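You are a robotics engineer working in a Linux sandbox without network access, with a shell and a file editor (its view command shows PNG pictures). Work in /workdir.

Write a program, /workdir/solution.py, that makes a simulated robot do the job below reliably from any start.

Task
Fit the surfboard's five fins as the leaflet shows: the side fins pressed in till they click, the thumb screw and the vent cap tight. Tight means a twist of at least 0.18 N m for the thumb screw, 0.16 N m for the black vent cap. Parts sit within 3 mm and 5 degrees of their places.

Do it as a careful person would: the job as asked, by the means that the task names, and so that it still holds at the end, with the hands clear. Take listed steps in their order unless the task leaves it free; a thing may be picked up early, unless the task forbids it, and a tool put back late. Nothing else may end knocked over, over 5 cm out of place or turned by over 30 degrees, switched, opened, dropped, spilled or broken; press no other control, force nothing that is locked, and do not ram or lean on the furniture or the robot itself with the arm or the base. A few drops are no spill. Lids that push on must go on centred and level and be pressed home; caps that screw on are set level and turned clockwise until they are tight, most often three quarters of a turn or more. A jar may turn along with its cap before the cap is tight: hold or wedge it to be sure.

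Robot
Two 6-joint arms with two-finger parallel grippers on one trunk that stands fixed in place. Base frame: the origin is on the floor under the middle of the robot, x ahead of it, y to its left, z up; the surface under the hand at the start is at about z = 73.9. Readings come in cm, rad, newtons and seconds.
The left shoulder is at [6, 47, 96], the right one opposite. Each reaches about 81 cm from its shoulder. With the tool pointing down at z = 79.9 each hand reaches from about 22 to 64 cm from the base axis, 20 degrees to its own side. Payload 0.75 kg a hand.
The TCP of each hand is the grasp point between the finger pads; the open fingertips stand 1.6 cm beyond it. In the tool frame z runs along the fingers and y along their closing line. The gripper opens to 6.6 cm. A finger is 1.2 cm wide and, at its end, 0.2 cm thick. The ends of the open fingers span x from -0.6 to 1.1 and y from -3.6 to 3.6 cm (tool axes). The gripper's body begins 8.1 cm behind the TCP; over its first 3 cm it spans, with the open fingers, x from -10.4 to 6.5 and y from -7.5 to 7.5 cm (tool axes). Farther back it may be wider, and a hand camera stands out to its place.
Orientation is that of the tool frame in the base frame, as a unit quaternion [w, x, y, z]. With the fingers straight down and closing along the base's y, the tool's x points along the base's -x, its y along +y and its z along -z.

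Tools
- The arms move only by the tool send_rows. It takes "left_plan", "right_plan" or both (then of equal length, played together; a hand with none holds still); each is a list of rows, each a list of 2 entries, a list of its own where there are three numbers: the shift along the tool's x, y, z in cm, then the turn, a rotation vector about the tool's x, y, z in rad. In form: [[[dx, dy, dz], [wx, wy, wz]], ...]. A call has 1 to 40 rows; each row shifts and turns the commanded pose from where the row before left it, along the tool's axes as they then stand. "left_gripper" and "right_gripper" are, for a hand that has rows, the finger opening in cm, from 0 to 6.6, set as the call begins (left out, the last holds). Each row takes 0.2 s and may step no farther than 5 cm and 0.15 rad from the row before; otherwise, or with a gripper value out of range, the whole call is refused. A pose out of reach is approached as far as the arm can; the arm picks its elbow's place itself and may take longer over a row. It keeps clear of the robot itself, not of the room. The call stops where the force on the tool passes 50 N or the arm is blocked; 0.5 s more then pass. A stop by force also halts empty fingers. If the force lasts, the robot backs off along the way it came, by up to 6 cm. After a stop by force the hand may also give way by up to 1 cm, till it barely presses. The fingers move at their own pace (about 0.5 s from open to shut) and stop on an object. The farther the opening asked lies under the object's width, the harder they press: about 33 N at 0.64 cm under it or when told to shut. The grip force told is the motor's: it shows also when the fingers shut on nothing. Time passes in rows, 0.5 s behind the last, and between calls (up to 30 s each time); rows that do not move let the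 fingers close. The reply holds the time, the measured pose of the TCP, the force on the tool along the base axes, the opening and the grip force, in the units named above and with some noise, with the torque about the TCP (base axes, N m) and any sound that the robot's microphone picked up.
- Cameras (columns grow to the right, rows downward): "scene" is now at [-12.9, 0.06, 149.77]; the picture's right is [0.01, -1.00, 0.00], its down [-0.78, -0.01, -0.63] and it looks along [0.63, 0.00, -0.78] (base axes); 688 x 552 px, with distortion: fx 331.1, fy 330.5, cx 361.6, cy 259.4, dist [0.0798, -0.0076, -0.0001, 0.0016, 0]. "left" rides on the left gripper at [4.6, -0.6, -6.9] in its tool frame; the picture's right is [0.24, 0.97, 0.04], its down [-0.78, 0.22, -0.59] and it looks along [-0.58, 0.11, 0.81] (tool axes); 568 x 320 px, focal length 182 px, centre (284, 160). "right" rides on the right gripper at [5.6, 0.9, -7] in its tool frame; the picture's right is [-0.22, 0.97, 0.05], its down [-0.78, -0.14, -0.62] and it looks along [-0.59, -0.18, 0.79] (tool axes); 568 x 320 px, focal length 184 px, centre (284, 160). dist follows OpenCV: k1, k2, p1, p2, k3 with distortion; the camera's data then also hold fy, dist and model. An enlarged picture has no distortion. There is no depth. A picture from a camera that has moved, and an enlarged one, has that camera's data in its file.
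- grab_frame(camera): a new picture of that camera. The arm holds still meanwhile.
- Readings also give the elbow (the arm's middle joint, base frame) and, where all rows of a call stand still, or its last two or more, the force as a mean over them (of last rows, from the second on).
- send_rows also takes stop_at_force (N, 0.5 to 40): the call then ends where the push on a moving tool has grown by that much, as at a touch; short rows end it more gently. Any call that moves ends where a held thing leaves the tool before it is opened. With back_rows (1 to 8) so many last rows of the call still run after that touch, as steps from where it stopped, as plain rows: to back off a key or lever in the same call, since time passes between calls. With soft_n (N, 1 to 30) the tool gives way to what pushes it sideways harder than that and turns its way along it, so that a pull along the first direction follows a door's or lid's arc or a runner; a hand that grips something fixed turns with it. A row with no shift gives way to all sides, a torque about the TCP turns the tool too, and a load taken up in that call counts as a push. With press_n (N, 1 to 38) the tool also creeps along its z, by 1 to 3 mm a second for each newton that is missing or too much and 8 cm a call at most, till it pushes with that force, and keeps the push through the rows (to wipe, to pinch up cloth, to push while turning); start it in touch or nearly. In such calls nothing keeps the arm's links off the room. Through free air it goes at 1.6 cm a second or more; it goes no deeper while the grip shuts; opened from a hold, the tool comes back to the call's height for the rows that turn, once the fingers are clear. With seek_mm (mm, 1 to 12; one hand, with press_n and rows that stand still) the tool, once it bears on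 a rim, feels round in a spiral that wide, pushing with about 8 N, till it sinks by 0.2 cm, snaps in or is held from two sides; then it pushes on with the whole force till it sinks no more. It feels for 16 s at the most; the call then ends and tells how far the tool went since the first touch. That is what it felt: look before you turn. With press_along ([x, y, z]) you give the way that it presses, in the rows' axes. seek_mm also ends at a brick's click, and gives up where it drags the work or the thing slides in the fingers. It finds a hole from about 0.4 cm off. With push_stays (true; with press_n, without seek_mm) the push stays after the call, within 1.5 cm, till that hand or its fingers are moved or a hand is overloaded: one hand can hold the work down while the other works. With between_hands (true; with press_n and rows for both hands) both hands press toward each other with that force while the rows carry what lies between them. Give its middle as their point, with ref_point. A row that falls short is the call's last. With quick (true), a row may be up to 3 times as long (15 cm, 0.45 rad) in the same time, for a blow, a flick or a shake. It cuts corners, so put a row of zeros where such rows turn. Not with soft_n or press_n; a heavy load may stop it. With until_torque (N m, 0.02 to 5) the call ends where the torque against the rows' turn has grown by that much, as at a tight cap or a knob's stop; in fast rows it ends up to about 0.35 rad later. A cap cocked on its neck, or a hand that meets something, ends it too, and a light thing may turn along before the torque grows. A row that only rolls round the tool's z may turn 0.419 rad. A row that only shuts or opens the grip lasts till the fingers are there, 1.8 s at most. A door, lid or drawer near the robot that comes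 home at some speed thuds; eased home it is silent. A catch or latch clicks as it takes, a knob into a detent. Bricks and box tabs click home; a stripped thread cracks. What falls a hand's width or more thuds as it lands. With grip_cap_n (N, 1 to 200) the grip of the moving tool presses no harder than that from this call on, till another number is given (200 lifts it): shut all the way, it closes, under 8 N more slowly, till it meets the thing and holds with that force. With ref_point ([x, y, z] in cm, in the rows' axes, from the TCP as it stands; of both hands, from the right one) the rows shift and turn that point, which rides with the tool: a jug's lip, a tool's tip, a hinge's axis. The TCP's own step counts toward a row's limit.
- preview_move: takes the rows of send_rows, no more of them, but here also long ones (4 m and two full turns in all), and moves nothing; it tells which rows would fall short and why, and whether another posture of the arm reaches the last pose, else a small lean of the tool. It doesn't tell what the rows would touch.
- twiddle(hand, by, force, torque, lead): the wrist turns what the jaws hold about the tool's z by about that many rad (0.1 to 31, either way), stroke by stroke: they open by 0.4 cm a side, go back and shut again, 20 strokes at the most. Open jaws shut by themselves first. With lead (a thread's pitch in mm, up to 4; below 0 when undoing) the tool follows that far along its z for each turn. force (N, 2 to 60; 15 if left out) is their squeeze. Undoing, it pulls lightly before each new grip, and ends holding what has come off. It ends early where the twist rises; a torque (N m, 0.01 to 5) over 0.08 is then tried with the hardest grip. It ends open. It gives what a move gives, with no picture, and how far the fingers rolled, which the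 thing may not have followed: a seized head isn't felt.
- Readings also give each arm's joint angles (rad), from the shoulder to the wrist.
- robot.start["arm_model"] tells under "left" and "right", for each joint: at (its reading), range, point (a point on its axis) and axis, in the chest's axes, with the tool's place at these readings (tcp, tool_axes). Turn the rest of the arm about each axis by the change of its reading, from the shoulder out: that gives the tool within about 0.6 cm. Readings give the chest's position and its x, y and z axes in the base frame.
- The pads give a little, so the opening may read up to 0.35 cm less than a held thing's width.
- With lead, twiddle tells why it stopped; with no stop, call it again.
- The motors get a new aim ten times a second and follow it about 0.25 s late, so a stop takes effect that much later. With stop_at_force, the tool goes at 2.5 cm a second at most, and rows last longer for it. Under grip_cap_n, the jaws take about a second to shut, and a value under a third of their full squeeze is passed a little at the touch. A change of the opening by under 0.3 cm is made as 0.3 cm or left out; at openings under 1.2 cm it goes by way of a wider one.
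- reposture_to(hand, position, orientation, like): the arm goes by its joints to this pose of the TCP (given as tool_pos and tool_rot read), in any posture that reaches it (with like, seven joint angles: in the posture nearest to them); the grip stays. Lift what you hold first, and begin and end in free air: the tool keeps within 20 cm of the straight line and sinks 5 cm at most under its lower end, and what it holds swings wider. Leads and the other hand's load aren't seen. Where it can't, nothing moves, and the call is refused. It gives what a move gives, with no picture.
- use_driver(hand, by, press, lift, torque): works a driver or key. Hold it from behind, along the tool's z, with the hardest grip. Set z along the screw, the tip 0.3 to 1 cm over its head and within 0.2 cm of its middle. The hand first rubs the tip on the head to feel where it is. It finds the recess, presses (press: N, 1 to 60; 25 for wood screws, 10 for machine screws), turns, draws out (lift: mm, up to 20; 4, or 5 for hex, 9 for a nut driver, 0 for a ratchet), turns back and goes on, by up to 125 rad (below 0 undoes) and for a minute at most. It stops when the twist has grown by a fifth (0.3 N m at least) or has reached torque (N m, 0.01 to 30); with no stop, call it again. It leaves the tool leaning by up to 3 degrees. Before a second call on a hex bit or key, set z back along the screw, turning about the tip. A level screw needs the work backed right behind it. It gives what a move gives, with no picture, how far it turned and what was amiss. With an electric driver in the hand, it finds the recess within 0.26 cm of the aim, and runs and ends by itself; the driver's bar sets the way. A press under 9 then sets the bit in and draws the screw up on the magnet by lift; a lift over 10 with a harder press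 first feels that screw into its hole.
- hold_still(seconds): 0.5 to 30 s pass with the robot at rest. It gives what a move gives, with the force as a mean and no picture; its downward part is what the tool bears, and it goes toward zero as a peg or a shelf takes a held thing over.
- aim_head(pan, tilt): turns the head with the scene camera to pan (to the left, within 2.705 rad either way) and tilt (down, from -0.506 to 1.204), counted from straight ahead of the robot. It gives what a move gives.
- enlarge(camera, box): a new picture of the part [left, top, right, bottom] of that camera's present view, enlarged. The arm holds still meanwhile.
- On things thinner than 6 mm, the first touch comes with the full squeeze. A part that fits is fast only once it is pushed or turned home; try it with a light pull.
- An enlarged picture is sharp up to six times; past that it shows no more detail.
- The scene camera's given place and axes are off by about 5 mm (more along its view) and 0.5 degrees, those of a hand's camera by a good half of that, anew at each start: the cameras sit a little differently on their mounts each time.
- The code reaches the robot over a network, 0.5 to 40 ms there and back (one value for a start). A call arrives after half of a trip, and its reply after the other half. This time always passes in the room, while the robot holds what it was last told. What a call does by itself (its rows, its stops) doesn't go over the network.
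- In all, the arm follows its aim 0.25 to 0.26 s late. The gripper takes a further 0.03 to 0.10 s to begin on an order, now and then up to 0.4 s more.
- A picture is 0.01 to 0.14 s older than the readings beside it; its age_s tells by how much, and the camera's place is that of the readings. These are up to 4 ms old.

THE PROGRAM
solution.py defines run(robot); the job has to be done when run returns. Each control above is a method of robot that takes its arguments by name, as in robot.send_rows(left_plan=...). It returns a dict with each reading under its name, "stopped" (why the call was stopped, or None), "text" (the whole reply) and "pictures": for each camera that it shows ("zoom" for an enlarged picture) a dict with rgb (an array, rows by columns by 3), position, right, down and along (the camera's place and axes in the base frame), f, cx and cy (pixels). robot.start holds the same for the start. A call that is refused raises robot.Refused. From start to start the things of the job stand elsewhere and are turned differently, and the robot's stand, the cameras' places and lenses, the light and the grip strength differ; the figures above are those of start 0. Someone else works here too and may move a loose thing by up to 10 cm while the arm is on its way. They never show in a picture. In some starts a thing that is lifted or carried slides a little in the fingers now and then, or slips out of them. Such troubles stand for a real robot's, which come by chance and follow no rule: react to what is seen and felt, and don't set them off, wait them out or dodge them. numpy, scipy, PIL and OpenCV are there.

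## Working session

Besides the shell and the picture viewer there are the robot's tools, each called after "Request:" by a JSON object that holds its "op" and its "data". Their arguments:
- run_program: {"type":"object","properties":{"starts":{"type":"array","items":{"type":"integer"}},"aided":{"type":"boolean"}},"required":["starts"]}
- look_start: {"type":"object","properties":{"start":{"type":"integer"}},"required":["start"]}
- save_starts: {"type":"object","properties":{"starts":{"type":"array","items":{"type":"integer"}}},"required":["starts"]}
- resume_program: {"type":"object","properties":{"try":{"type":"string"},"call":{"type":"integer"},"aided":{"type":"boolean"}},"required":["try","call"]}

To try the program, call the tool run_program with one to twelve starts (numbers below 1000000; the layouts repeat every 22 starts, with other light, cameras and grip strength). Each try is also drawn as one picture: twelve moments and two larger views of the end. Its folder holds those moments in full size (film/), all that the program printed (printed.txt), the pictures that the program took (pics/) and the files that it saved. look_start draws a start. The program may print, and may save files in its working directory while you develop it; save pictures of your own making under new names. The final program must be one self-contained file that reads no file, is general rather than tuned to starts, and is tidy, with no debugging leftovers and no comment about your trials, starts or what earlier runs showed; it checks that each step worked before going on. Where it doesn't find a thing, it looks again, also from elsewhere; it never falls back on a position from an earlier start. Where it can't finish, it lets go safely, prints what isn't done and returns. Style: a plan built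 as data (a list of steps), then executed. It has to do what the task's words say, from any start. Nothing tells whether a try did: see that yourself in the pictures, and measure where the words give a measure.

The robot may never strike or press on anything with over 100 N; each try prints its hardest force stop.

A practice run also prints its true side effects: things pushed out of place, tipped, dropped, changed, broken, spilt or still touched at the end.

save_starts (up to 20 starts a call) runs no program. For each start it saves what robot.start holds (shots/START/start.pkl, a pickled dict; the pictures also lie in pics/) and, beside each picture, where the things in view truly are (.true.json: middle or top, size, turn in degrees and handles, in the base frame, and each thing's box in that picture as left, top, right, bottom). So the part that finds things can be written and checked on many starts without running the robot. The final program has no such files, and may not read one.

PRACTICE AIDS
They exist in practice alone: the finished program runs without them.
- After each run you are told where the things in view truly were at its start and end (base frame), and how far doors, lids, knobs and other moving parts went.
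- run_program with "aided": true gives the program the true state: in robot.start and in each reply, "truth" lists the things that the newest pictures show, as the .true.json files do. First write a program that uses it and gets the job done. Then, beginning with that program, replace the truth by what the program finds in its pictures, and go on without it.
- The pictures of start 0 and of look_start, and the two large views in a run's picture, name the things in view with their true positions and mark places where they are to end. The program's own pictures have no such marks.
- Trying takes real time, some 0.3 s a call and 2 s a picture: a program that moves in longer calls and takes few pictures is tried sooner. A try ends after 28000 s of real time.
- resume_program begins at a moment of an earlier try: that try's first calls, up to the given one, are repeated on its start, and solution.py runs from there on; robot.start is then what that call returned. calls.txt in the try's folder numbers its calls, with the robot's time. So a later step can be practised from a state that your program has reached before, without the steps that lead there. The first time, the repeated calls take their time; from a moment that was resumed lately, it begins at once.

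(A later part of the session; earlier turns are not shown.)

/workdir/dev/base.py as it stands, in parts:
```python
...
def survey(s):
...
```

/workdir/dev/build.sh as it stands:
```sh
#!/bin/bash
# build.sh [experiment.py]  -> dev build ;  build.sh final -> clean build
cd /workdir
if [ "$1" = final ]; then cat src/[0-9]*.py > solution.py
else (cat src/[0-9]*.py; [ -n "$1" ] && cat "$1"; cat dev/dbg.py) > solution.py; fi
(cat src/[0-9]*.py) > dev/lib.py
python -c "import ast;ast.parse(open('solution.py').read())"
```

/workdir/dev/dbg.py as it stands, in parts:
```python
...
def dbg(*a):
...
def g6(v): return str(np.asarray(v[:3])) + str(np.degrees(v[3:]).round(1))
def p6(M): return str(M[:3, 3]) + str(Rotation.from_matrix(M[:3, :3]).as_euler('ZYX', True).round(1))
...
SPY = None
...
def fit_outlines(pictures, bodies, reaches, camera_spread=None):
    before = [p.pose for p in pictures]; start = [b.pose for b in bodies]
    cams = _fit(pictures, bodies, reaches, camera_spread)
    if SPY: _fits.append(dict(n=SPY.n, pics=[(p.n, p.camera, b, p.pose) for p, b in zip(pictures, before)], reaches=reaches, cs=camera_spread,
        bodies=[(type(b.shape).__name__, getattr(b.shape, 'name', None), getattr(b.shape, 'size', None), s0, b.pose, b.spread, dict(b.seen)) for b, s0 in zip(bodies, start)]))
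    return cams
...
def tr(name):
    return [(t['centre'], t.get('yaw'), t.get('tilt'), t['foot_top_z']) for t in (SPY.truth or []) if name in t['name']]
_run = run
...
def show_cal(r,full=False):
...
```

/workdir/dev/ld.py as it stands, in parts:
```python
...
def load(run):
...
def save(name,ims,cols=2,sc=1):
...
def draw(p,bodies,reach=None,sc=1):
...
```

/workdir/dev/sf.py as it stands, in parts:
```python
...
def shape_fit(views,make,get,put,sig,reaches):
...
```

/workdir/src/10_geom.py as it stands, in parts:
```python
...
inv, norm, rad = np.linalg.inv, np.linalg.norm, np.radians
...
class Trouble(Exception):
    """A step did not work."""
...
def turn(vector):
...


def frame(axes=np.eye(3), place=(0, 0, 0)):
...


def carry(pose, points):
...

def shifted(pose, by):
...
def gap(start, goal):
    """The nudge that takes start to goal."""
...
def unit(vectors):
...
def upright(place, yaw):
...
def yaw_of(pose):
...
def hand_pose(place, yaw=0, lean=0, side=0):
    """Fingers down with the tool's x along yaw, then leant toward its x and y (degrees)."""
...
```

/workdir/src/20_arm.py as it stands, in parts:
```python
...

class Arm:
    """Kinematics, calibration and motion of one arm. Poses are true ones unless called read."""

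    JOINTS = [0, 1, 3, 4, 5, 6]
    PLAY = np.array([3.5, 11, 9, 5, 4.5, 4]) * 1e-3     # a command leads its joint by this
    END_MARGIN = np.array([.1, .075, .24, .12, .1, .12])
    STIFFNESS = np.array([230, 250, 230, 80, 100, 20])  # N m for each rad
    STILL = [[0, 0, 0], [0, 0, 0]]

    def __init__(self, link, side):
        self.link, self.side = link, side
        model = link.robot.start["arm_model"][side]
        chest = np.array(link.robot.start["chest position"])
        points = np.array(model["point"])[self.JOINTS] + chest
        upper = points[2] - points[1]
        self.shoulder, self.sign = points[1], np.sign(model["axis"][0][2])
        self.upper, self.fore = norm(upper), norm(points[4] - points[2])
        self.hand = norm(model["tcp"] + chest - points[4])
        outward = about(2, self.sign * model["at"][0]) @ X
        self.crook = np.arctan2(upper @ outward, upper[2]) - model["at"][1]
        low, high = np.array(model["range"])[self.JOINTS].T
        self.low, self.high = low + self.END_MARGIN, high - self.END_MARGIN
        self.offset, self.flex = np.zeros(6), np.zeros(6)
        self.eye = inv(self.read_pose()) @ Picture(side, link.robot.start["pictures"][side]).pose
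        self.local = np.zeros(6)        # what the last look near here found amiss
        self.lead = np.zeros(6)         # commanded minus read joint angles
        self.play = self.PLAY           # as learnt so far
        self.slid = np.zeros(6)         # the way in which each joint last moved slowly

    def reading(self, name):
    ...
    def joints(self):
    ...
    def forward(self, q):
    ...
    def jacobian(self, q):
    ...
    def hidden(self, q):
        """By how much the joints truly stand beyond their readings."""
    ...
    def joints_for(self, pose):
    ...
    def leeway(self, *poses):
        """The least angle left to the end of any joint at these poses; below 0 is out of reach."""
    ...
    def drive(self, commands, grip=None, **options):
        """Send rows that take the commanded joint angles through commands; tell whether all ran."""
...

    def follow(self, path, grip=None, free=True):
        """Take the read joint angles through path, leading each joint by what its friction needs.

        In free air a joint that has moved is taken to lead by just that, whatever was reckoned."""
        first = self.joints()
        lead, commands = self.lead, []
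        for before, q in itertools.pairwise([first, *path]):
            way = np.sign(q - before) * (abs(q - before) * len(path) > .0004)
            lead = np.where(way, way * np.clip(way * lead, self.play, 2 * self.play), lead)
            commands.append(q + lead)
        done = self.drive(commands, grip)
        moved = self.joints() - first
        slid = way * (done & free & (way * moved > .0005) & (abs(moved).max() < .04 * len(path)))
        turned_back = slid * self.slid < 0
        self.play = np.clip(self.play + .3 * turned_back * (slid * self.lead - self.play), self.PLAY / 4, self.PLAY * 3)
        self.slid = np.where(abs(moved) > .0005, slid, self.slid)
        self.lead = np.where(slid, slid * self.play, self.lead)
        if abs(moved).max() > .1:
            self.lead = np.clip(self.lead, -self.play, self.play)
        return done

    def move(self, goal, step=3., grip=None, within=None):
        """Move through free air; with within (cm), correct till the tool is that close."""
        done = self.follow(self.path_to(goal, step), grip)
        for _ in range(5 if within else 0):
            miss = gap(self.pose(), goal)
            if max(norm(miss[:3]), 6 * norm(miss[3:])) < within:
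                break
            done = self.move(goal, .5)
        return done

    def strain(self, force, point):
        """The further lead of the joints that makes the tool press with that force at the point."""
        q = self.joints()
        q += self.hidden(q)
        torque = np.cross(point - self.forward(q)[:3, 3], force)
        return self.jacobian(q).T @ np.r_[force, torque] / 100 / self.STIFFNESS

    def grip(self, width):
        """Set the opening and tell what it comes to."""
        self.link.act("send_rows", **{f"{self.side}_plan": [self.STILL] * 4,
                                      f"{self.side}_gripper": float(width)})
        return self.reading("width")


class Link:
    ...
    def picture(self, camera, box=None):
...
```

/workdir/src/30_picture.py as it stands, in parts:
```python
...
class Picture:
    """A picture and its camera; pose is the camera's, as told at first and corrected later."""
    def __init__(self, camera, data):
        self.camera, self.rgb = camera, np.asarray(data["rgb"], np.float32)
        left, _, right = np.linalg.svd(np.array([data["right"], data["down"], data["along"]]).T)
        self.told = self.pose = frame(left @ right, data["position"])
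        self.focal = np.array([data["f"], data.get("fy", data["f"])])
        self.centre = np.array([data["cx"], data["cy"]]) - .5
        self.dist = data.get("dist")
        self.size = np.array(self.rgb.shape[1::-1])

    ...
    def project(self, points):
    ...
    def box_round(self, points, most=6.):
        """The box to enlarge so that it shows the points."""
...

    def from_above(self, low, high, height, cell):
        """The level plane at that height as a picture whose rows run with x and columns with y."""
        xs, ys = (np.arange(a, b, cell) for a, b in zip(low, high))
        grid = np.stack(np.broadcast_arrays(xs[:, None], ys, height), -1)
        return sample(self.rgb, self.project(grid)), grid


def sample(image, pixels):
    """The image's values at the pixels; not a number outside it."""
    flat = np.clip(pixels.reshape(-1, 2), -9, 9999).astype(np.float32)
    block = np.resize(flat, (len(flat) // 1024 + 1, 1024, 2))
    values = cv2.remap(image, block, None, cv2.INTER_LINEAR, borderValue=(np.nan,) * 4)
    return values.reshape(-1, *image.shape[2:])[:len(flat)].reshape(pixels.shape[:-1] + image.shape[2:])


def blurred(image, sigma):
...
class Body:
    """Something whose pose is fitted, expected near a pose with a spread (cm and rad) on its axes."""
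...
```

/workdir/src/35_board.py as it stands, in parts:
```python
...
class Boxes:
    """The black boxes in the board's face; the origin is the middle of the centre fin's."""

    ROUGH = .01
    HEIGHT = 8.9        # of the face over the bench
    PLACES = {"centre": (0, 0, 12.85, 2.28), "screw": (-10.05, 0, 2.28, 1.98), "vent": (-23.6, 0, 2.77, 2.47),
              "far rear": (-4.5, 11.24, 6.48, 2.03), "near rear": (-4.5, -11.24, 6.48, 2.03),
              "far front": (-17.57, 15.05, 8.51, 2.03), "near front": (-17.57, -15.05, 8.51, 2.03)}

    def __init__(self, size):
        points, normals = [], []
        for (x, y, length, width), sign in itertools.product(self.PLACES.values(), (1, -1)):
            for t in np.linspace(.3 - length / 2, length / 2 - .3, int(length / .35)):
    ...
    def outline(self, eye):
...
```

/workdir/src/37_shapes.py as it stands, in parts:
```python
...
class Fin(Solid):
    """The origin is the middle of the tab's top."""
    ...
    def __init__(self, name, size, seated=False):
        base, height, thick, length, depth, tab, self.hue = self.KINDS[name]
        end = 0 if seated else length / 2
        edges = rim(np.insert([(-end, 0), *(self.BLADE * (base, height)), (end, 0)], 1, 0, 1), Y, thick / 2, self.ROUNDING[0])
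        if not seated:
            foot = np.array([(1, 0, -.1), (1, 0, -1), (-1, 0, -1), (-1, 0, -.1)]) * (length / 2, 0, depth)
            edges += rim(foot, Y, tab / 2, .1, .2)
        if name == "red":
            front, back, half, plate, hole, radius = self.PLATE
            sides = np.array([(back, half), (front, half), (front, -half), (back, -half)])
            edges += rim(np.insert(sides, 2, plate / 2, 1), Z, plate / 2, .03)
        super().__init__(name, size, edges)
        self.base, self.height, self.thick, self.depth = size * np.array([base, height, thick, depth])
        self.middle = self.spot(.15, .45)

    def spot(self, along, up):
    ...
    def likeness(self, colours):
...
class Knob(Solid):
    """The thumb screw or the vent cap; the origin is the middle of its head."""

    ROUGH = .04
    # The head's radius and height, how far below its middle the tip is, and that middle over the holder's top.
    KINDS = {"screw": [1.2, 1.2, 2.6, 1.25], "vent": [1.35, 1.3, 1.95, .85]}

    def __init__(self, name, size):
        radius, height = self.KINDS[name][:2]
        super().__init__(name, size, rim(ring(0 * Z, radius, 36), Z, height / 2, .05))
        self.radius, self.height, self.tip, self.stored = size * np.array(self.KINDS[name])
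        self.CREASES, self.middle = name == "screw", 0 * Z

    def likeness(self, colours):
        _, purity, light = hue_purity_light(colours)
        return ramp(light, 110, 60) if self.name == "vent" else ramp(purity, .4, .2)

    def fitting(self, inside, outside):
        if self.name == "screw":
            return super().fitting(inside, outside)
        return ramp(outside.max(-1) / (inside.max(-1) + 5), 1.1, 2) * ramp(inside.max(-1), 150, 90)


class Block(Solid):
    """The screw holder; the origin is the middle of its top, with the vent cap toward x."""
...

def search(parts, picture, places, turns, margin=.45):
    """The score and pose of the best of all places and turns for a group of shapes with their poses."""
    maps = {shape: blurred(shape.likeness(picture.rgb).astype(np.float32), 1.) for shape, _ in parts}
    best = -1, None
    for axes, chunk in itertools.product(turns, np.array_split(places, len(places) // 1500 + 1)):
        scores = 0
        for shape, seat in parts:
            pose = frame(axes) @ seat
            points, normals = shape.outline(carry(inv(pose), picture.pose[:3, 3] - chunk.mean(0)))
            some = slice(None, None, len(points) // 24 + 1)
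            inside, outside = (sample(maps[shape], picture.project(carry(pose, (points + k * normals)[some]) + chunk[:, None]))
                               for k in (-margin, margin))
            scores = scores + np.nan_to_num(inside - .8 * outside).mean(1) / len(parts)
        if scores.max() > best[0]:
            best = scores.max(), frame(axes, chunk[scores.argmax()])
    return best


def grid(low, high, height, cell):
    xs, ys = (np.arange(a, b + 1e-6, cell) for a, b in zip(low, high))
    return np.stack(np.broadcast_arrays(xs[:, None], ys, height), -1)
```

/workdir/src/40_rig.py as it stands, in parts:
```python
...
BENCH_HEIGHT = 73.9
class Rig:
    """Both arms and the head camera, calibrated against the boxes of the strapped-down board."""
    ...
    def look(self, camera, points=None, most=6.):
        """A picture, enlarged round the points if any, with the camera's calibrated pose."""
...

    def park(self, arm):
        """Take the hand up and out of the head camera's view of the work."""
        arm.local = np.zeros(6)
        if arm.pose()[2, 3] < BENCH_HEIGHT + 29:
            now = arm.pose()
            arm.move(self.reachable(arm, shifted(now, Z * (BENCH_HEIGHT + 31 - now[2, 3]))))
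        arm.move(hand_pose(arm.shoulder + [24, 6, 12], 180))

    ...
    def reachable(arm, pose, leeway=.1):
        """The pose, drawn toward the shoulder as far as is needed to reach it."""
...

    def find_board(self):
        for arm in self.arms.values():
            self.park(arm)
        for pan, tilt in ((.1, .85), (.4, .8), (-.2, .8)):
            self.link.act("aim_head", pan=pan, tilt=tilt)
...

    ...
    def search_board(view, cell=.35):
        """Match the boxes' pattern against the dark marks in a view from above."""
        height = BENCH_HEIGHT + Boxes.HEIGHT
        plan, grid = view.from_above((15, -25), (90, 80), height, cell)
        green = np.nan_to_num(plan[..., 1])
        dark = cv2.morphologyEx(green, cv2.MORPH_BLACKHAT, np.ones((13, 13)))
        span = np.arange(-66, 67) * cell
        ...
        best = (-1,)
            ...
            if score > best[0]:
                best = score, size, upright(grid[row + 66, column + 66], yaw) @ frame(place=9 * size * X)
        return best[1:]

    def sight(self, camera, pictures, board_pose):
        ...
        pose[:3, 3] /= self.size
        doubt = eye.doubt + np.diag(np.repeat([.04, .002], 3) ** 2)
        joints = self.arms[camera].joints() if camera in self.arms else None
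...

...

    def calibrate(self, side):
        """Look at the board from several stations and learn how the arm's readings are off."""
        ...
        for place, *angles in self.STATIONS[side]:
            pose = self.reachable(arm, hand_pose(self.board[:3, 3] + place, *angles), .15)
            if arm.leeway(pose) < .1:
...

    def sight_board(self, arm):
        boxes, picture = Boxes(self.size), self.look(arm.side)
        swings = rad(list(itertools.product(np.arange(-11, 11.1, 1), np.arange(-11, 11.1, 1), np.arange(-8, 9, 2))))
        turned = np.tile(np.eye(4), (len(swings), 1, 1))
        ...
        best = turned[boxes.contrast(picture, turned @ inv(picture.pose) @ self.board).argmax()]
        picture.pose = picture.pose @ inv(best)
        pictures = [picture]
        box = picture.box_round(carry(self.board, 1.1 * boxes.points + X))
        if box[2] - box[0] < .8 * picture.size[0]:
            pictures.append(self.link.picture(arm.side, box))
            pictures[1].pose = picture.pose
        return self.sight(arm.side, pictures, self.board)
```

View /workdir/pics/a.png

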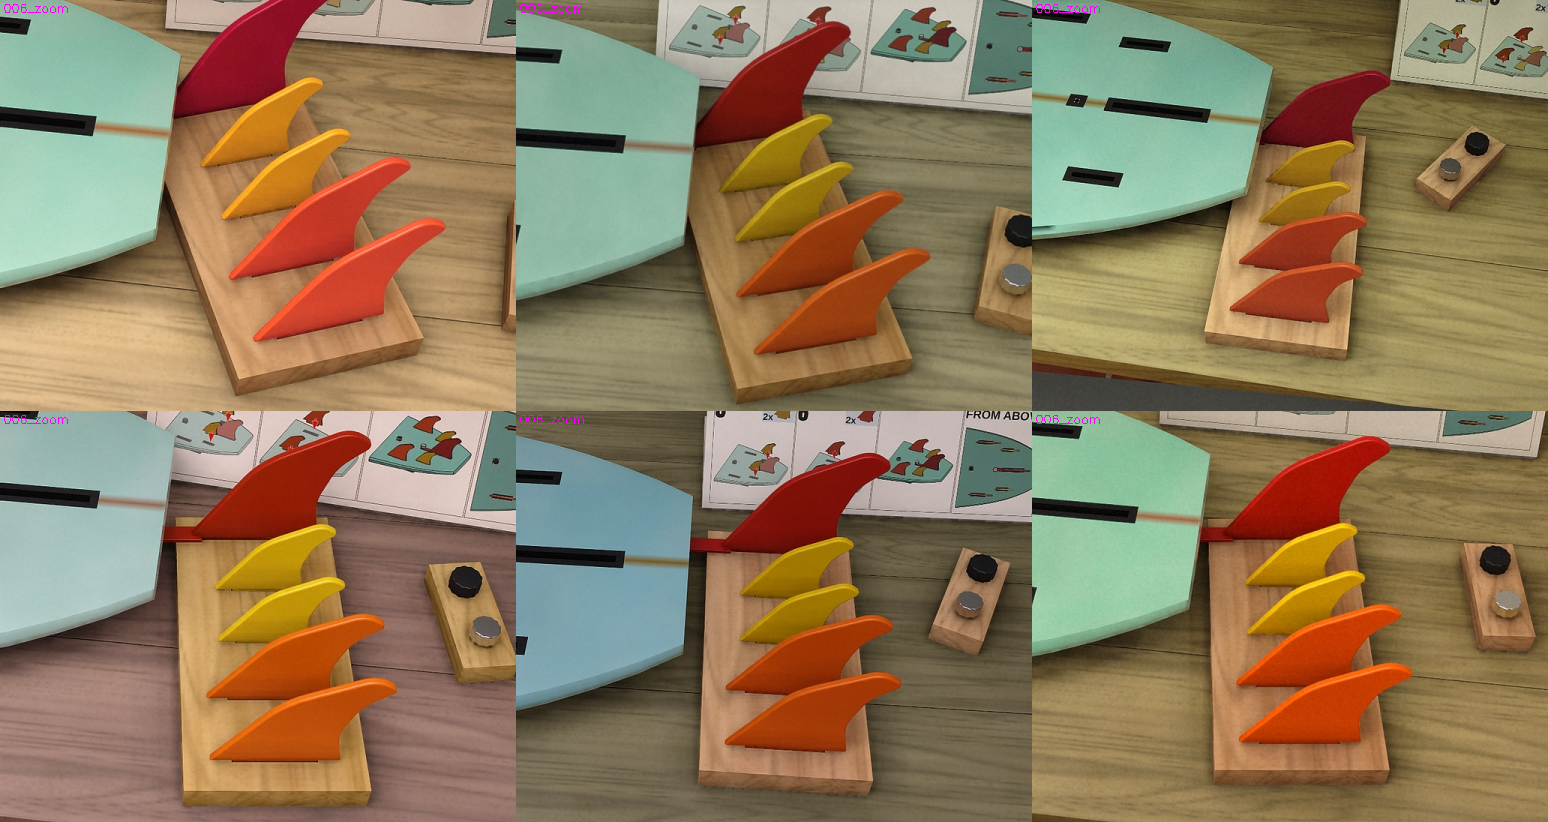

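```bash
cd /workdir && python - <<'E'
p='src/20_arm.py'; s=open(p).read()
a=s.index('    def follow('); b=s.index('    def move(')
s=s[:a]+'''    def follow(self, path, grip=None, load=None):
        """Take the read joint angles through path, leading each joint by what its friction needs.

        load is a further lead that makes the tool press. In free air a joint that has moved
        slowly is taken to lead by just its play, and one that has turned back tells that play."""
        first, free = self.joints(), load is None and not self.load.any()
        lead = self.lead if free else np.clip(self.lead - self.load, -self.play, self.play)
        path = [*path, *[path[-1]] * (0 if free else 3 - len(path))]
        loads = np.linspace(self.load, np.zeros(6) if load is None else load, 4)
        commands, ways = [], np.zeros(6)
        for k, (before, q) in enumerate(itertools.pairwise([first, *path])):
            way = np.sign(q - before) * (abs(q - before) * len(path) > .0008)
            lead = np.where(way, way * np.clip(way * lead, self.play, 1.5 * self.play), lead)
            ways = np.where(way, way, ways)
            commands.append(q + lead + loads[min(k + 1, 3)])
        done = self.drive(commands, grip)
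        self.load = loads[-1] * done
        moved = self.joints() - first
        slid = ways * (done & free & (ways * moved > .001) & (abs(moved).max() < .04 * len(path)))
        learnt = self.play + .15 * (slid * self.slid < 0) * (slid * self.lead - self.play)
        self.play = np.clip(learnt, self.PLAY / 3, self.PLAY * 3)
        self.slid = np.where(abs(moved) > .001, slid, self.slid)
        self.lead = np.where(slid, (self.lead + slid * self.play) / 2, self.lead)
        if free and abs(moved).max() > .1:
            self.lead = np.clip(self.lead, -self.play, self.play)
        return done

'''+s[b:]
s=s.replace("[3.5, 11, 9, 5, 4.5, 4]","[3, 13, 9, 4.5, 4, 3]")
s=s.replace("""        self.play = self.PLAY ""","""        self.load = np.zeros(6)         # the part of that which presses on something
        self.play = self.PLAY """)
a=s.index('    def strain('); b=s.index('    def grip(')
s=s[:a]+'''    def reachable(self, pose, leeway=.1):
        """The pose, drawn toward the shoulder as far as is needed to reach it."""
        inward = unit((self.shoulder - pose[:3, 3] + self.hand * pose[:3, 2]) * [1, 1, 0])
        nearer = (shifted(pose, inward * by) for by in np.arange(0, 25, .5))
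        return next((each for each in nearer if self.leeway(each) > leeway), pose)

    def travel(self, goal, over, grip=None, step=3.):
        """Go to goal by way of that height."""
        for pose in (self.pose(), goal):
            if pose[2, 3] < over - 1:
                self.move(self.reachable(shifted(pose, Z * (over - pose[2, 3])), .03), step)
        self.local = np.zeros(6)
        return self.move(goal, min(step, 2.), grip)

    def bear(self, goals, force, point):
        """Move through the poses while bearing down with that force at the point."""
        q = self.joints()
        q += self.hidden(q)
        wrench = np.r_[-Z, np.cross(point - self.forward(q)[:3, 3], -Z)] * force / 100
        path = np.clip([self.joints_for(goal) for goal in goals], self.low, self.high)
        return self.follow(path, load=self.jacobian(q).T @ wrench / self.STIFFNESS)

'''+s[b:]
s=s.replace('''class Arm:''','''def gripper_pieces(opening, count=3):
    """Points that fill the fingers, rail, body, camera mount and camera, in the tool frame."""
    # Each piece is lofted between two sections: x from, x to, y from, y to, z.
    half = opening / 2
    finger = np.array([(-.25, .9, half - .03, half + .2, 1.7), (-2.8, 2.5, half + .5, half + 2.8, -4.6),
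                       (-2.2, 2.6, half + .5, half + 2.8, -7.3)])
    lofts = [finger[k:k + 2] * (1, 1, sign, sign, 1) for k in (0, 1) for sign in (1, -1)]
    lofts += [[(-2, 2, -7.5, 7.5, -7.3), (-2.5, 2.5, -7.5, 7.5, -10.3)], [(-4, 3, -3, 3, -8.3), (-3.3, 3.3, -3.3, 3.3, -20)],
              [(-10.4, -9, -2.2, 2.2, -9), (-11.4, -4, -2.2, 2.2, -12.5)], [(4.5, 6.5, -2, 2, -6.8), (2, 6.5, -2, 2, -9.4)]]
    shares = np.linspace(0, 1, count)
    return [np.array([(x0 + (x1 - x0) * u, y0 + (y1 - y0) * v, z) for x0, x1, y0, y1, z in np.linspace(*loft, count)
                      for u in shares for v in shares]) for loft in lofts]


class Arm:''')
open(p,'w').write(s)

p='src/30_picture.py'; s=open(p).read()
a=s.index('    def from_above'); b=s.index('def sample')
s=s[:a]+'''    def hide(self, points):
        """Blank what the hull of the points covers."""
        seen = carry(inv(self.pose), points)
        pixels = self.pixels(seen[seen[:, 2] > .5]).round().astype(np.int32)
        if len(pixels) > 2:
            cv2.fillConvexPoly(self.rgb, cv2.convexHull(pixels), (np.nan,) * 3)


'''+s[b:]
s=s.replace("np.asarray(data[\"rgb\"], np.float32)","np.array(data[\"rgb\"], np.float32, order=\"C\")")
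open(p,'w').write(s)

p='src/35_board.py'; s=open(p).read()
a=s.index('    HEIGHT = '); b=s.index('    def __init__')
s=s[:a]+'''    HEIGHT = 9.2        # of the face over the bench
    PLACES = {"centre": (0, 0, 12.8, 2.27), "screw": (-10, 0, 2.27, 1.97), "vent": (-23.5, 0, 2.76, 2.46),
              "far rear": (-4.5, 11.2, 6.45, 2.02), "near rear": (-4.5, -11.2, 6.45, 2.02),
              "far front": (-17.5, 15, 8.47, 2.02), "near front": (-17.5, -15, 8.47, 2.02)}
    HALF_WIDTHS = [(-90, 25), (-28, 22), (-10, 19), (0, 16), (7, 13), (12.8, 10)]

'''+s[b:]
open(p,'w').write(s)

p='src/40_rig.py'; s=open(p).read()
a=s.index('    def park('); b=s.index('    def find_board')
s=s[:a]+'''    def without_hands(self, picture):
        """The picture with the grippers' fingers blanked; for the head camera, all their parts."""
        for side, arm in self.arms.items():
            for piece in gripper_pieces(arm.reading("width"))[:4 if side == picture.camera else None]:
                if picture.camera in ("scene", side):
                    picture.hide(carry(arm.pose(), piece))
        return picture

    def measure(self, bodies, arm=None, reaches=(.8, .5, .3, .15)):
        """Fit the bodies to new pictures of the head and of the arm, whose pose is corrected too."""
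        points = np.concatenate([carry(body.pose, body.shape.points) for body in bodies])
        pictures = [self.look("scene", np.r_[points + 1.5, points - 1.5])]
        if arm:
            pictures.append(self.without_hands(self.look(arm.side)))
        eyes = fit_outlines(pictures, [*bodies, Body(Boxes(self.size), self.board)], reaches,
                            arm and {arm.side: (.15, .004)})
        if arm:
            arm.local = arm.local + gap(arm.pose(), eyes[arm.side].pose @ inv(arm.eye))

    def park(self, arm):
        """Take the hand up and out of the head camera's view of the work."""
        arm.travel(hand_pose(arm.shoulder + [24, 6, 12], 180), BENCH_HEIGHT + 29)

'''+s[b:]
s=s.replace("self.reachable(arm, hand_pose(self.board[:3, 3] + place, *angles), .15)","arm.reachable(hand_pose(self.board[:3, 3] + place, *angles), .15)")
s=s.replace("""        height = BENCH_HEIGHT + Boxes.HEIGHT
        plan, grid = view.from_above((15, -25), (90, 80), height, cell)
        green = np.nan_to_num(plan[..., 1])
""","""        plan = grid((15, -25), (90, 80), BENCH_HEIGHT + Boxes.HEIGHT, cell)
        green = np.nan_to_num(sample(view.rgb, view.project(plan))[..., 1])
""").replace("upright(grid[row + 66","upright(plan[row + 66")
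s=s.replace("np.diag(np.repeat([.04, .002], 3) ** 2)","np.diag(np.repeat([.04, .002], 3) ** 2) * (camera in self.arms)")
s=s.replace("""        boxes, picture = Boxes(self.size), self.look(arm.side)
""","""        boxes, picture = Boxes(self.size), self.without_hands(self.look(arm.side))
""").replace("""        picture.pose = picture.pose @ inv(best)
        pictures = [picture]
        box = picture.box_round(carry(self.board, 1.1 * boxes.points + X))
        if box[2] - box[0] < .8 * picture.size[0]:
            pictures.append(self.link.picture(arm.side, box))
            pictures[1].pose = picture.pose
""","""        seeming = carry(picture.pose @ best @ inv(picture.pose) @ self.board, 1.1 * boxes.points + X)
        pictures, box = [picture], picture.box_round(seeming)
        if box[2] - box[0] < .6 * picture.size[0]:
            pictures.append(self.without_hands(self.look(arm.side, seeming)))
        for each in pictures:
            each.pose = each.pose @ inv(best)
""")
s=s.replace('''    def calibrate(self''','''    def seat(self, name):
        """The pose of a box's mouth."""
        return self.board @ frame(place=self.size * np.r_[Boxes.PLACES[name][:2], 0])

    def over_board(self, points, margin=0.):
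        """Which points lie over or under the board, widened by the margin."""
        x, y, _ = carry(inv(self.board), points).T
        return abs(y) - margin < self.size * np.interp((x - margin) / self.size, *np.transpose(Boxes.HALF_WIDTHS), right=-99)

    def calibrate(self''')
open(p,'w').write(s)

p='src/37_shapes.py'; s=open(p).read()
a=s.index('def search('); b=s.index('def grid(')
s=s[:a]+'''def search(parts, picture, places, turns, margin=.4):
    """The score and pose of the best of all places and turns for a group of shapes with their poses."""
    maps = {shape: blurred(shape.likeness(picture.rgb).astype(np.float32), 1.) for shape, _ in parts}

    def scores(axes, spots, count, apart):
        total = 0
        for shape, seat in parts:
            pose = frame(axes) @ seat
            points, normals = shape.outline(carry(inv(pose), picture.pose[:3, 3] - spots.mean(0)))
            some = np.linspace(0, len(points) - 1, count + 2).astype(int)[1:-1]
            inside, outside = (sample(maps[shape], picture.project(carry(pose, (points + k * normals)[some]) + spots[:, None]))
                               for k in (-apart, apart))
            total = total + np.nan_to_num(inside - outside).mean(1) / len(parts)
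        return total

    best = -1, None
    for axes in turns:
        likely = places[np.argsort(scores(axes, places, 8, 1.5 * margin))[-100:]]
        fine = scores(axes, likely, 40, margin)
        if fine.max() > best[0]:
            best = fine.max(), frame(axes, likely[fine.argmax()])
    return best


'''+s[b:]
s=s.replace("        self.middle = self.spot(.15, .45)","        self.seated, self.middle = seated, self.spot(.15, .45)")
open(p,'w').write(s)
s=open('dev/dbg.py').read()
s=s.replace("getattr(b.shape, 'name', None),","getattr(b.shape, 'name', '')+'!'*getattr(b.shape,'seated',0),")
open('dev/dbg.py','w').write(s)
E
dev/build.sh dev/e2.py; cd dev; cat > t4.py <<'E'
from ld import *
import base,time
O=pickle.load(open('layouts.pkl','rb')); ims=[]
for s,(B,size,bench,T) in O.items():
    _,pics,L=base.survey(s); v=Picture('scene',pics[0]); t0=time.time()
    parts=[(Fin(k,size,True),frame(place=size*y*Y)) for k,y in (('orange',-12),('orange',-6),('yellow',0),('yellow',6),('red',12))]
    out=[]
    for n in (5,3,1):
        sc,H=search(parts[:n],v,grid((25,-35),(70,20),bench+2.6*size,.6).reshape(-1,3),[turn(Z*rad(a)) for a in range(-150,-29,4)])
        h=T['fin holder'][0]; out.append('%.2f %s %.0f'%(sc,(H[:2,3]-h['centre'][:2]).round(1),np.degrees(yaw_of(H))-h['yaw']))
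    t1=time.time()
    ks=[Knob(k,size) for k in ('screw','vent')]; parts=[(k,frame(place=size*Block.SEATS[k.name]*X+k.stored*Z)) for k in ks]
    h=T['screw holder'][0]
    for p in (v,Picture('scene',pics[5])):
        sc,H=search(parts,p,grid((22,-45),(72,0),bench+2.4*size,.5).reshape(-1,3),[turn(Z*rad(a)) for a in range(-180,180,10)],.3)
        out.append('| %.2f %s %.0f'%(sc,(H[:2,3]-h['centre'][:2]).round(1),np.degrees(yaw_of(H))-h['yaw']-90))
    bs=[Body(k,H@seat,(.5,.5,.2,.02,.02,.001)) for k,seat in parts]+[Body(Block(size),H,(.5,.5,.2,.005,.005,.1))]
    fit_outlines([p],bs,(.8,.6,.4,.25,.15))
    out.append(str([round(float(b.seen['scene']),2) for b in bs])+str((carry(inv(bs[2].pose),[b.pose[:3,3] for b in bs[:2]])/size).round(1).ravel())+'%.0f'%(np.degrees(yaw_of(bs[2].pose))-h['yaw']-90))
    print(s,' '.join(' '.join(out).split())); ims.append(draw(p,bs,.15)[110:440,190:500])
print(t1-t0,time.time()-t1); save('a.png',ims[:18],6,.85)
E
python t4.py
```

```text
0 0.32 [-0.8 -1.2] 0 0.30 [-0.8 -0.6] 0 0.35 [ 5.2 -1.2] 0 | 0.44 [-0.7 -0.9] 3 | 0.72 [-0.7 -0.9] 3 [0.94, 1.0, 1.0][-3.4 0.3 1.9 2.5 0.3 1.6]-1
1 0.36 [-0.1 0.9] 3 0.37 [-0.7 0.9] -1 0.45 [24.5 -0.3] -5 | 0.47 [-0.3 1.1] 5 | 0.68 [-0.3 1.1] 5 [0.96, 1.0, 0.88][-3.1 0.2 1.4 2.8 0.2 1.1]-0
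2 0.34 [0.3 0.1] 0 0.30 [0.3 0.1] 0 0.30 [0.3 0.1] 0 | 0.52 [-0.1 -0.1] 3 | 0.68 [-0.1 -0.1] 3 [1.0, 1.0, 1.0][-3.3 -0. 1.6 2.6 -0. 1.2]-0
3 0.29 [0.5 0.4] 0 0.28 [-0.1 0.4] 0 0.34 [ 6.5 -0.2] 0 | 0.40 [0.4 0.2] 2 | 0.67 [0.4 0.2] 2 [0.98, 1.0, 0.99][-3.2 0. 1.4 2.8 0. 1. ]-0
4 0.32 [ 2. -1.2] 4 0.34 [ 2. -1.2] 0 0.33 [ 2. -1.2] 0 | 0.47 [ 1.9 -1.4] 0 | 0.78 [ 1.9 -1.4] 0 [0.89, 0.58, 0.9][-2.7 -0.1 1. 3.3 -0.2 0.6]0
5 0.32 [-1.1 -0.7] 0 0.26 [-1.1 -0.7] 0 0.35 [ 4.9 -2.5] 0 | 0.57 [-0.8 -0.3] 0 | 0.83 [-0.8 -0.3] 0 [0.98, 1.0, 0.9][-3.3 0.1 1.5 2.7 0. 1.2]0
6 0.39 [-0.6 -0.8] -2 0.38 [-0.6 -0.8] -2 0.42 [ 5.4 -0.8] -2 | 0.42 [-1.1 -0.4] 1 | 0.78 [-1.1 -0.4] 1 [0.94, 1.0, 0.86][-3.4 -0. 1.6 2.5 0. 1.2]-0
7 0.26 [-0.3 -0.5] 0 0.22 [-0.3 -0.5] 0 0.28 [ 5.7 -2.3] 0 | 0.44 [-0.7 -0.2] 1 | 0.81 [-0.7 -0.2] 1 [0.98, 1.0, 0.83][-3.1 0. 1.3 2.9 0. 0.9]-0
8 0.25 [ 0.5 -0.4] 1 0.25 [-0.1 -0.4] -3 0.32 [ 6.5 -1.6] 1 | 0.51 [ 0. -0.2] -1 | 0.81 [ 0. -0.2] -1 [0.96, 0.69, 0.99][-2.9 -0. 1.1 3.1 -0.1 0.6]-0
9 0.45 [ 0.8 -1. ] 1 0.48 [ 0.8 -1. ] 1 0.55 [ 6.2 -4. ] -3 | 0.40 [ 1.8 -1.7] 3 | 0.66 [ 1.3 -1.2] 3 [0.94, 0.61, 0.95][-2.9 -0.1 1. 3.1 -0.1 0.6]0
10 0.46 [-0.2 0.4] 0 0.43 [-0.2 0.4] 0 0.49 [5.8 1. ] 0 | 0.52 [-0.3 0.5] -1 | 0.72 [-0.3 0.5] -1 [1.0, 0.97, 1.0][-3.4 -0. 1.7 2.5 -0. 1.3]1
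11 0.36 [1.1 0.1] 2 0.33 [0.5 0.1] 2 0.36 [7.1 0.1] -2 | 0.45 [ 0.9 -0.2] -4 | 0.71 [ 0.9 -0.2] -4 [1.0, 0.58, 0.91][-2.9 -0.1 1. 3.3 -0.2 0.5]-0
12 0.44 [-0.6 -0.4] -1 0.45 [-0.6 -1. ] -1 0.52 [4.8 0.8] 3 | 0.41 [-0.5 -0.4] 1 | 0.71 [-0.5 -0.4] 1 [1.0, 0.94, 0.75][-3. 0. 1.3 2.9 0.1 0.9]0
13 0.33 [-0.8 0.2] 0 0.30 [-0.8 0.2] 0 0.34 [4.6 0.8] 0 | 0.46 [-0.9 0.5] 3 | 0.82 [-0.9 0.5] 3 [1.0, 1.0, 1.0][-3.3 0.3 1.7 2.6 0.3 1.3]-0
14 0.34 [-1. -0.2] 0 0.36 [-1. -0.2] 0 0.42 [4.4 2.2] 4 | 0.49 [-0.8 0. ] 4 | 0.73 [-0.8 0. ] 4 [1.0, 1.0, 0.95][-3.4 0.1 1.6 2.5 0.1 1.3]0
15 0.37 [-0.1 -1.2] 0 0.36 [-0.1 -1.2] 0 0.43 [ 5.9 -2.4] 0 | 0.49 [-0.2 -1.1] -2 | 0.82 [-0.2 -1.1] -2 [0.96, 0.86, 0.96][-3. 0. 1.3 2.9 0.1 0.8]-0
16 0.35 [0.2 0.6] -1 0.41 [-0.4 0.6] -1 0.54 [5.6 0.6] -1 | 0.52 [-0.3 0.7] 1 | 0.75 [-0.3 0.7] 1 [1.0, 1.0, 0.93][-3.3 0.1 1.6 2.7 0.1 1.2]0
17 0.39 [-0.3 -0.5] 2 0.39 [-0.3 -0.5] -2 0.50 [26.1 -0.5] -6 | 0.53 [-0.4 -0.6] 0 | 0.82 [-0.4 -0.6] 0 [1.0, 1.0, 1.0][-3.3 0.2 1.6 2.7 0.2 1.2]-0
18 0.36 [-0.4 0.9] 2 0.37 [-0.4 0.9] 2 0.44 [5.6 2.1] 2 | 0.46 [3. 5.9] -141 | 0.64 [3. 5.9] -141 [0.43, 1.0, 0.22][-3.7 -0.4 1.2 2.4 -0. 0.9]-144
19 0.34 [-1.5 -0.4] 0 0.31 [-1.5 -0.4] 0 0.33 [4.5 0.8] 4 | 0.43 [-1.4 0.1] -5 | 0.71 [-1.4 0.1] -5 [0.98, 1.0, 1.0][-3.3 0. 1.6 2.6 -0. 1.2]-0
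20 0.26 [-0.5 0.6] 0 0.21 [ 4.3 -2.4] 0 0.30 [ 4.3 -3.6] -4 | 0.53 [-0.1 0.7] 1 | 0.85 [-0.1 0.7] 1 [0.98, 1.0, 0.84][-3.3 0.2 1.6 2.7 0.2 1.2]0
21 0.28 [-0.3 0. ] -1 0.27 [-0.3 0. ] -1 0.32 [5.7 0. ] 3 | 0.34 [-0.6 0.3] -3 | 0.79 [-0.6 0.3] -3 [0.87, 1.0, 0.87][-3.3 -0.2 1.6 2.6 -0.2 1.2]-0
4.749737977981567 2.4079108238220215
```

View /workdir/pics/a.png

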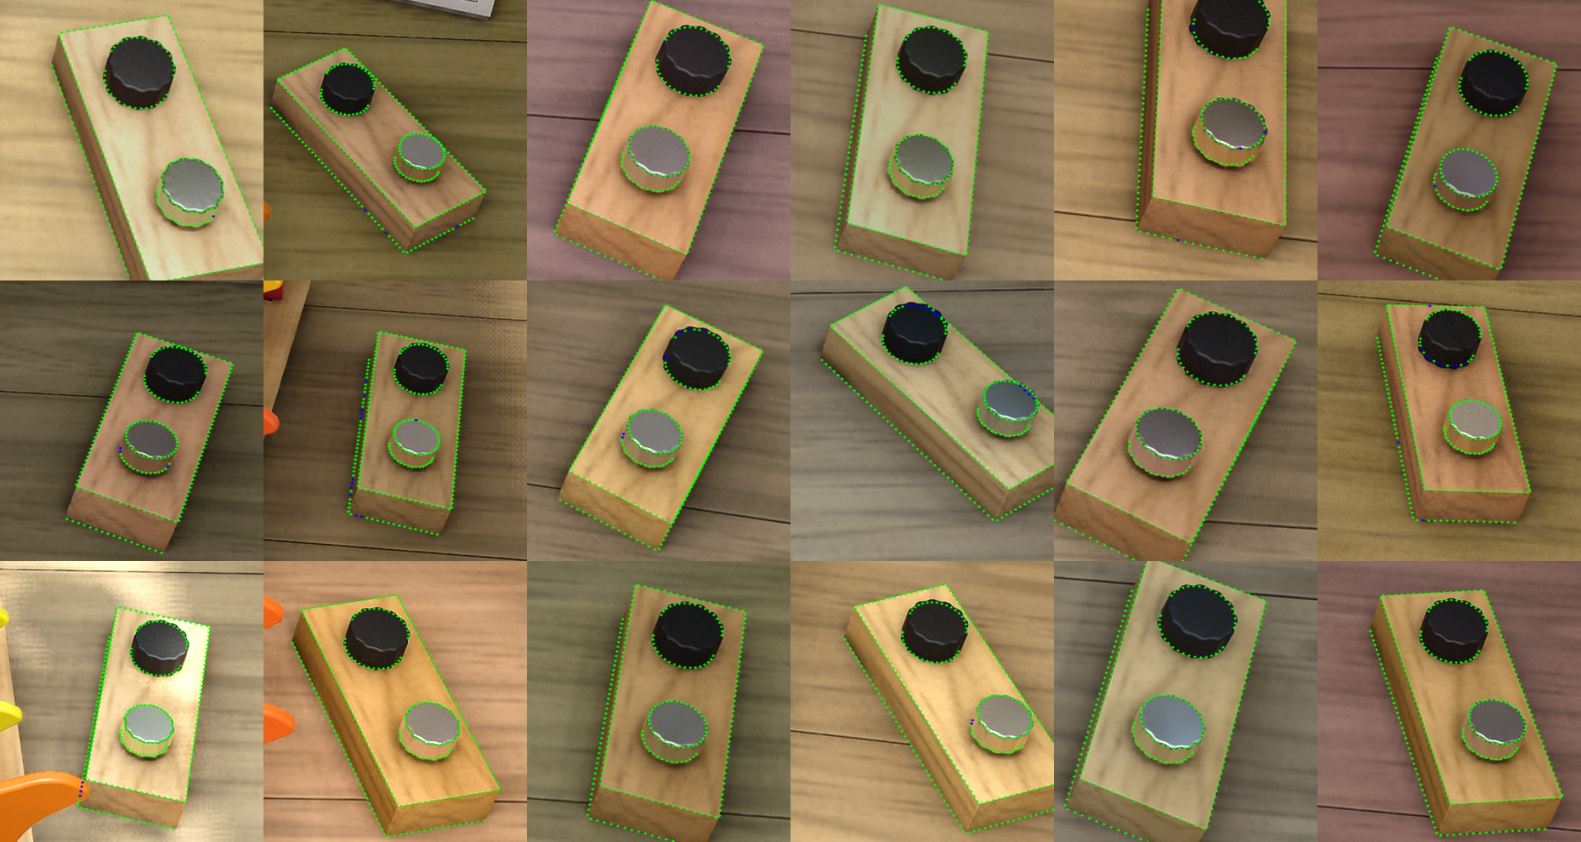

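```bash
cd /workdir/dev && cat > f5.py <<'E'
from sf import *
import base
O=pickle.load(open('layouts.pkl','rb')); views=[]
for s,(B,size,bench,T) in O.items():
    _,pics,L=base.survey(s); p=Picture('scene',pics[5]); h=T['screw holder'][0]; c=np.array(h['centre'][:2])
    ks=[Knob(k,size) for k in ('screw','vent')]; parts=[(k,frame(place=size*Block.SEATS[k.name]*X+k.stored*Z)) for k in ks]
    sc,H=search(parts,p,grid(c-3,c+3,bench+2.4*size,.15).reshape(-1,3),[turn(Z*rad(h['yaw']+90))],.2)
    for k,seat in parts: views.append((k.name,size,p,H@seat,H@seat,(.5,.5,.3,.02,.02,.001)))
    views.append(('b',size,p,H,H,(.5,.5,.3,.008,.008,.1)))
get=lambda: np.r_[Knob.KINDS['screw'][:2],Knob.KINDS['vent'][:2],12,5,2.4]
def put(t): Knob.KINDS['screw'][:2]=t[:2]; Knob.KINDS['vent'][:2]=t[2:4]; Block.LENGTH,Block.WIDTH,Block.HEIGHT=t[4:]
th,sd,B=shape_fit(views,lambda n,s: Block(s) if n=='b' else Knob(n,s),get,put,np.full(7,.3),(.3,.2,.2,.15))
print(th,sd)
for k in ('thumb screw','black vent cap','screw holder'): print(k,np.mean([np.r_[(np.array(T[k][0]['foot_top_z'])-b),T[k][0]['size']]/s for _,s,b,T in O.values()],0))
E
python f5.py
cd /workdir; cat > src/50_fins.py <<'E'
# ---------------------------------------------------------------- fins

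class Lost(Trouble):
    """What the hand should hold is not in it."""


class Part:
    """A loose thing: where it stands, or where it sits in the hand that holds it."""

    def __init__(self, rig, shape, pose):
        self.rig, self.shape, self.arm, self.seat = rig, shape, None, pose

    @property
    def pose(self):
        return self.arm.pose() @ self.seat if self.arm else self.seat

    def put(self, pose, arm=None):
        self.arm, self.seat = arm, inv(arm.pose()) @ pose if arm else pose

    def hand_for(self, pose):
        """Where the hand has to be for the part to have that pose."""
        return pose @ inv(self.seat)

    def check_hold(self):
        if self.arm.reading("width") < .6 * self.shape.thick:
            raise Lost(f"the {self.arm.side} hand does not hold the {self.shape.title}")

    def take(self, arm):
        pose = self.pose
        arm.grip(0)
        self.put(pose, arm)
        self.check_hold()

    def release(self, opening):
        arm = self.arm
        self.put(self.pose)
        arm.grip(opening)


def backed(pose, by):
    """The hand's pose drawn back along its fingers."""
    return shifted(pose, -by * pose[:3, 2])


class FinWork:
    """The right hand takes a fin out of the holder and passes it to the left, which fits it."""

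    ROW = [("orange", -12), ("orange", -6), ("yellow", 0), ("yellow", 6), ("red", 12)]
    HOLDER_HEIGHT = 2.6
    OPENING = 3.2

    def __init__(self, rig):
        self.rig, self.waiting, self.holder = rig, list(self.ROW), None
        self.fitted = {}

    def standing(self):
        """The fins that still wait, with their poses in the holder."""
        return [(Fin(name, self.rig.size, True), frame(place=self.rig.size * y * Y)) for name, y in self.waiting]

    def find_holder(self):
        rig = self.rig
        places = grid((22, -38), (72, 22), rig.bench + self.HOLDER_HEIGHT * rig.size, .6).reshape(-1, 3)
        picture = rig.without_hands(rig.look("scene", np.r_[places - 8 * X, places + 15 * Z]))
        turns = turn(rad(np.arange(-150, -29, 4))[:, None] * Z)
        score, self.holder = search(self.standing(), picture, places[~rig.over_board(places, -2)], turns)
        if score < .15:
            raise Trouble("no fins are to be seen in the holder")

    def see_waiting(self, arm=None):
        """The pose of the next fin, if it stands where the holder was last seen."""
        shape, seat = self.standing()[-1]
        body = Body(shape, self.holder @ seat, (.6, .6, .15, .025, .005, .04))
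        self.rig.measure([body], arm)
        if body.seen["scene"] > .35:
            self.holder = upright((body.pose @ inv(seat))[:3, 3], yaw_of(body.pose))
            self.holder = shifted(self.holder, body.pose[:3, 3] - (self.holder @ seat)[:3, 3])
            return body.pose

    def way_out(self, shape, pose):
        """The fin's poses out of its slot, out from under the board's tail, and up."""
        risen = shifted(pose, (shape.depth + .7) * Z)
        drawn = next(each for each in (shifted(risen, by * pose[:3, 0]) for by in itertools.count())
                     if not self.rig.over_board(carry(each, shape.points), 1.5).any())
        return [risen, drawn, shifted(drawn, 14 * Z)]

    def pick(self):
        rig, arm = self.rig, self.rig.right
        shape = Fin(self.waiting[-1][0], rig.size)
        self.find_holder()
        pose = self.see_waiting()
        if pose is None:
            raise Trouble(f"the {shape.title} is not to be seen in the holder")
        grips = [backed(hand_pose(shape.spot(.4, .76), 180, lean), .9) for lean in (55, 60, 50, 65, 45, 70, 40)]
        grip = max(grips, key=lambda each: min(.1, arm.leeway(pose @ each, backed(pose @ each, 5))))
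        arm.travel(backed(pose @ grip, 6), rig.bench + 22, self.OPENING)
        for back in (5, 0):
            pose = self.see_waiting(arm)
            if pose is None:
                raise Trouble(f"the {shape.title} has been moved")
            arm.move(backed(pose @ grip, back), 1., within=.15)
        fin = Part(rig, shape, pose)
        fin.take(arm)
        self.waiting.pop()
        risen, drawn, high = map(fin.hand_for, self.way_out(shape, pose))
        arm.move(risen, .4, within=.3)
        arm.move(drawn, 1.)
        arm.move(arm.reachable(high), 2.)
        return fin

    def see_held(self, fin, arm):
        """Measure how the fin sits in the hand; arm's camera helps."""
        fin.check_hold()
        body = Body(fin.shape, fin.pose, (.5, .1, .5, .015, .1, .015))
        self.rig.measure([body], arm, (1.2, .8, .5, .3, .15))
        if body.seen["scene"] < .35:
            raise Trouble(f"the {fin.shape.title} is not to be seen in the hand")
        fin.put(body.pose, fin.arm)

    def hand_over(self, fin, grip):
        rig, left, right = self.rig, self.rig.left, self.rig.right
        meeting = upright((37, 6, rig.bench + 18.5), rad(-90))
        right.move(fin.hand_for(meeting), 2.)
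        left.travel(backed(meeting @ grip, 10), rig.bench + 29, self.OPENING)
        self.see_held(fin, left)
        left.move(backed(fin.pose @ grip, 6), 1., within=.2)
        left.move(fin.pose @ grip, 1.)
        self.see_held(fin, left)
        left.move(fin.pose @ grip, .5, within=.12)
        fin.take(left)
        right.grip(self.OPENING)
        right.move(backed(right.pose(), 7), 1.5)
        right.move(hand_pose(right.shoulder + [27, 14, 8], 90, 55))

    def lean_needed(self, pose, grip):
        """The least tilt of the fin toward the robot with which the left hand gets it to the pose."""
        for tilt in rad(np.arange(0, 25, .5)):
            hand = pose @ frame(turn(X * tilt)) @ grip
            if self.rig.left.leeway(hand, shifted(hand, 2.5 * Z)) > .01:
                break
        return tilt

    def grip_for(self, shape, box):
        grips = [backed(hand_pose(shape.spot(.03, .43), 0, lean), .9) for lean in (35, 30, 40, 45, 50)]
        return min(grips, key=lambda grip: self.lean_needed(self.rig.seat(box), grip))

    def set_in(self, fin, box):
        """Bring the tab over its slot and feel it in."""
        rig, arm, shape = self.rig, self.rig.left, fin.shape
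        seat = rig.seat(box)
        tilt = self.lean_needed(seat, inv(fin.seat))
        mouth = seat @ frame(turn(X * tilt)) @ frame(place=shape.depth * Z)
        over = fin.hand_for(shifted(mouth, 15 * rig.size * Z))[2, 3]
        arm.travel(arm.reachable(fin.hand_for(shifted(mouth, 2 * Z)), .01), over)
        for height in (1, .5):
            self.see_held(fin, arm)
            arm.move(fin.hand_for(shifted(mouth, height * Z)), .5, within=.1)
        return mouth, tilt


E
python - <<'E'
p='src/37_shapes.py'; s=open(p).read()
s=s.replace("self.seated, self.middle = seated, self.spot(.15, .45)","self.seated, self.title = seated, f\"{name} fin\"")
open(p,'w').write(s)
E
cat > dev/e3.py <<'E'
def rel(r,fin,box,tag):
    m=inv(r.seat(box))@fin.pose; a=fin.arm or r.left
    dbg('#%d'%SPY.n,tag,g6(gap(frame(),m)),'F',a.reading('contact_force'),'w',a.reading('width'))
def run(robot):
    r=Rig(robot); r.find_board(); r.calibrate('left'); r.calibrate('right'); show_cal(r)
    w=FinWork(r); a=r.left
    for box in ('centre','far rear','near rear','far front','near front'):
        fin=w.pick(); dbg(box,'holder',p6(w.holder),'top/s',(w.holder[2,3]-r.bench)/r.size,'local',g6(r.right.local))
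        g=w.grip_for(fin.shape,box); w.hand_over(fin,g); dbg('local',g6(a.local),'inhand',g6(gap(g,inv(fin.seat))))
        mouth,tilt=w.set_in(fin,box); dbg('tilt',np.degrees(tilt),'local',g6(a.local),'inhand',g6(gap(g,inv(fin.seat)))); rel(r,fin,box,'over')
        for h in (.2,-.2,-.6,-1.0,-1.4):
            a.move(fin.hand_for(shifted(mouth,h*Z)),.25); rel(r,fin,box,'h %.1f'%h)
        for f in (5,10,16,24,32,0):
            a.bear([fin.hand_for(shifted(mouth,Z*(fin.pose[2,3]-mouth[2,3]-.1)))],f,mouth[:3,3]); rel(r,fin,box,'f %d'%f)
        w.see_held(fin,a); rel(r,fin,box,'seen')
        fin.release(3.2); a.move(a.reachable(backed(a.pose(),7),0),1.); r.park(a)
        b=Body(Fin(fin.shape.name,r.size,True),r.seat(box),(.1,.03,.5,.03,.05,.01)); r.measure([b]); dbg('final',g6(gap(frame(),inv(r.seat(box))@b.pose)),b.seen)
E
dev/build.sh dev/e3.py
```

```text
0.3 [0.79 0.94]
0.2 [0.45 0.97]
0.2 [0.43 0.97]
0.15 [0.42 0.97]
[ 1.22  1.25  1.39  1.37 11.97  4.98  2.34] [0.   0.01 0.   0.01 0.01 0.   0.01]
thumb screw [1.01 4.21 2.49 2.49 3.2 ]
black vent cap [1.32 3.91 2.8  2.8  2.59]
screw holder [ 0.    2.41  5.   12.01  2.39]
```

Request:
{"op": "run_program", "data": {"starts": [0], "aided": true}}

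```text
start 0: the program ran to its end; ended at 482 s after 384 calls; force stops 0; side effects: none; picture: runs/011_start0/film.png
truly, at the start (base frame, cm): red centre fin middle [54.3, 4.2, 81.8], turned -90.0 degrees; orange fin middle [31.4, 2.2, 80.9], turned -90.0 degrees; orange fin middle [37.0, 2.2, 80.9], turned -90.0 degrees; yellow fin middle [42.6, 2.5, 79.6], turned -90.0 degrees; yellow fin middle [48.2, 2.5, 79.6], turned -90.0 degrees; thumb screw middle [29.5, -14.4, 76.4], turned -139.0 degrees; black vent cap middle [34.9, -12.8, 76.4], turned 54.0 degrees; screw holder middle [32.2, -13.6, 75.0], turned -73.0 degrees; fin holder middle [42.6, 3.4, 75.1], turned -90.0 degrees
truly, at the end (base frame, cm): red centre fin middle [48.5, 24.4, 87.8], turned -87.0 degrees; orange fin middle [33.7, 37.9, 87.5], turned -87.0 degrees; orange fin middle [61.8, 39.5, 86.9], turned -87.0 degrees; yellow fin middle [37.9, 26.4, 85.7], turned -87.0 degrees; yellow fin middle [58.8, 27.5, 85.7], turned -87.0 degrees; thumb screw middle [29.5, -14.4, 76.4], turned -139.0 degrees; black vent cap middle [34.9, -12.8, 76.4], turned 54.0 degrees; screw holder middle [32.2, -13.6, 75.0], turned -73.0 degrees
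```

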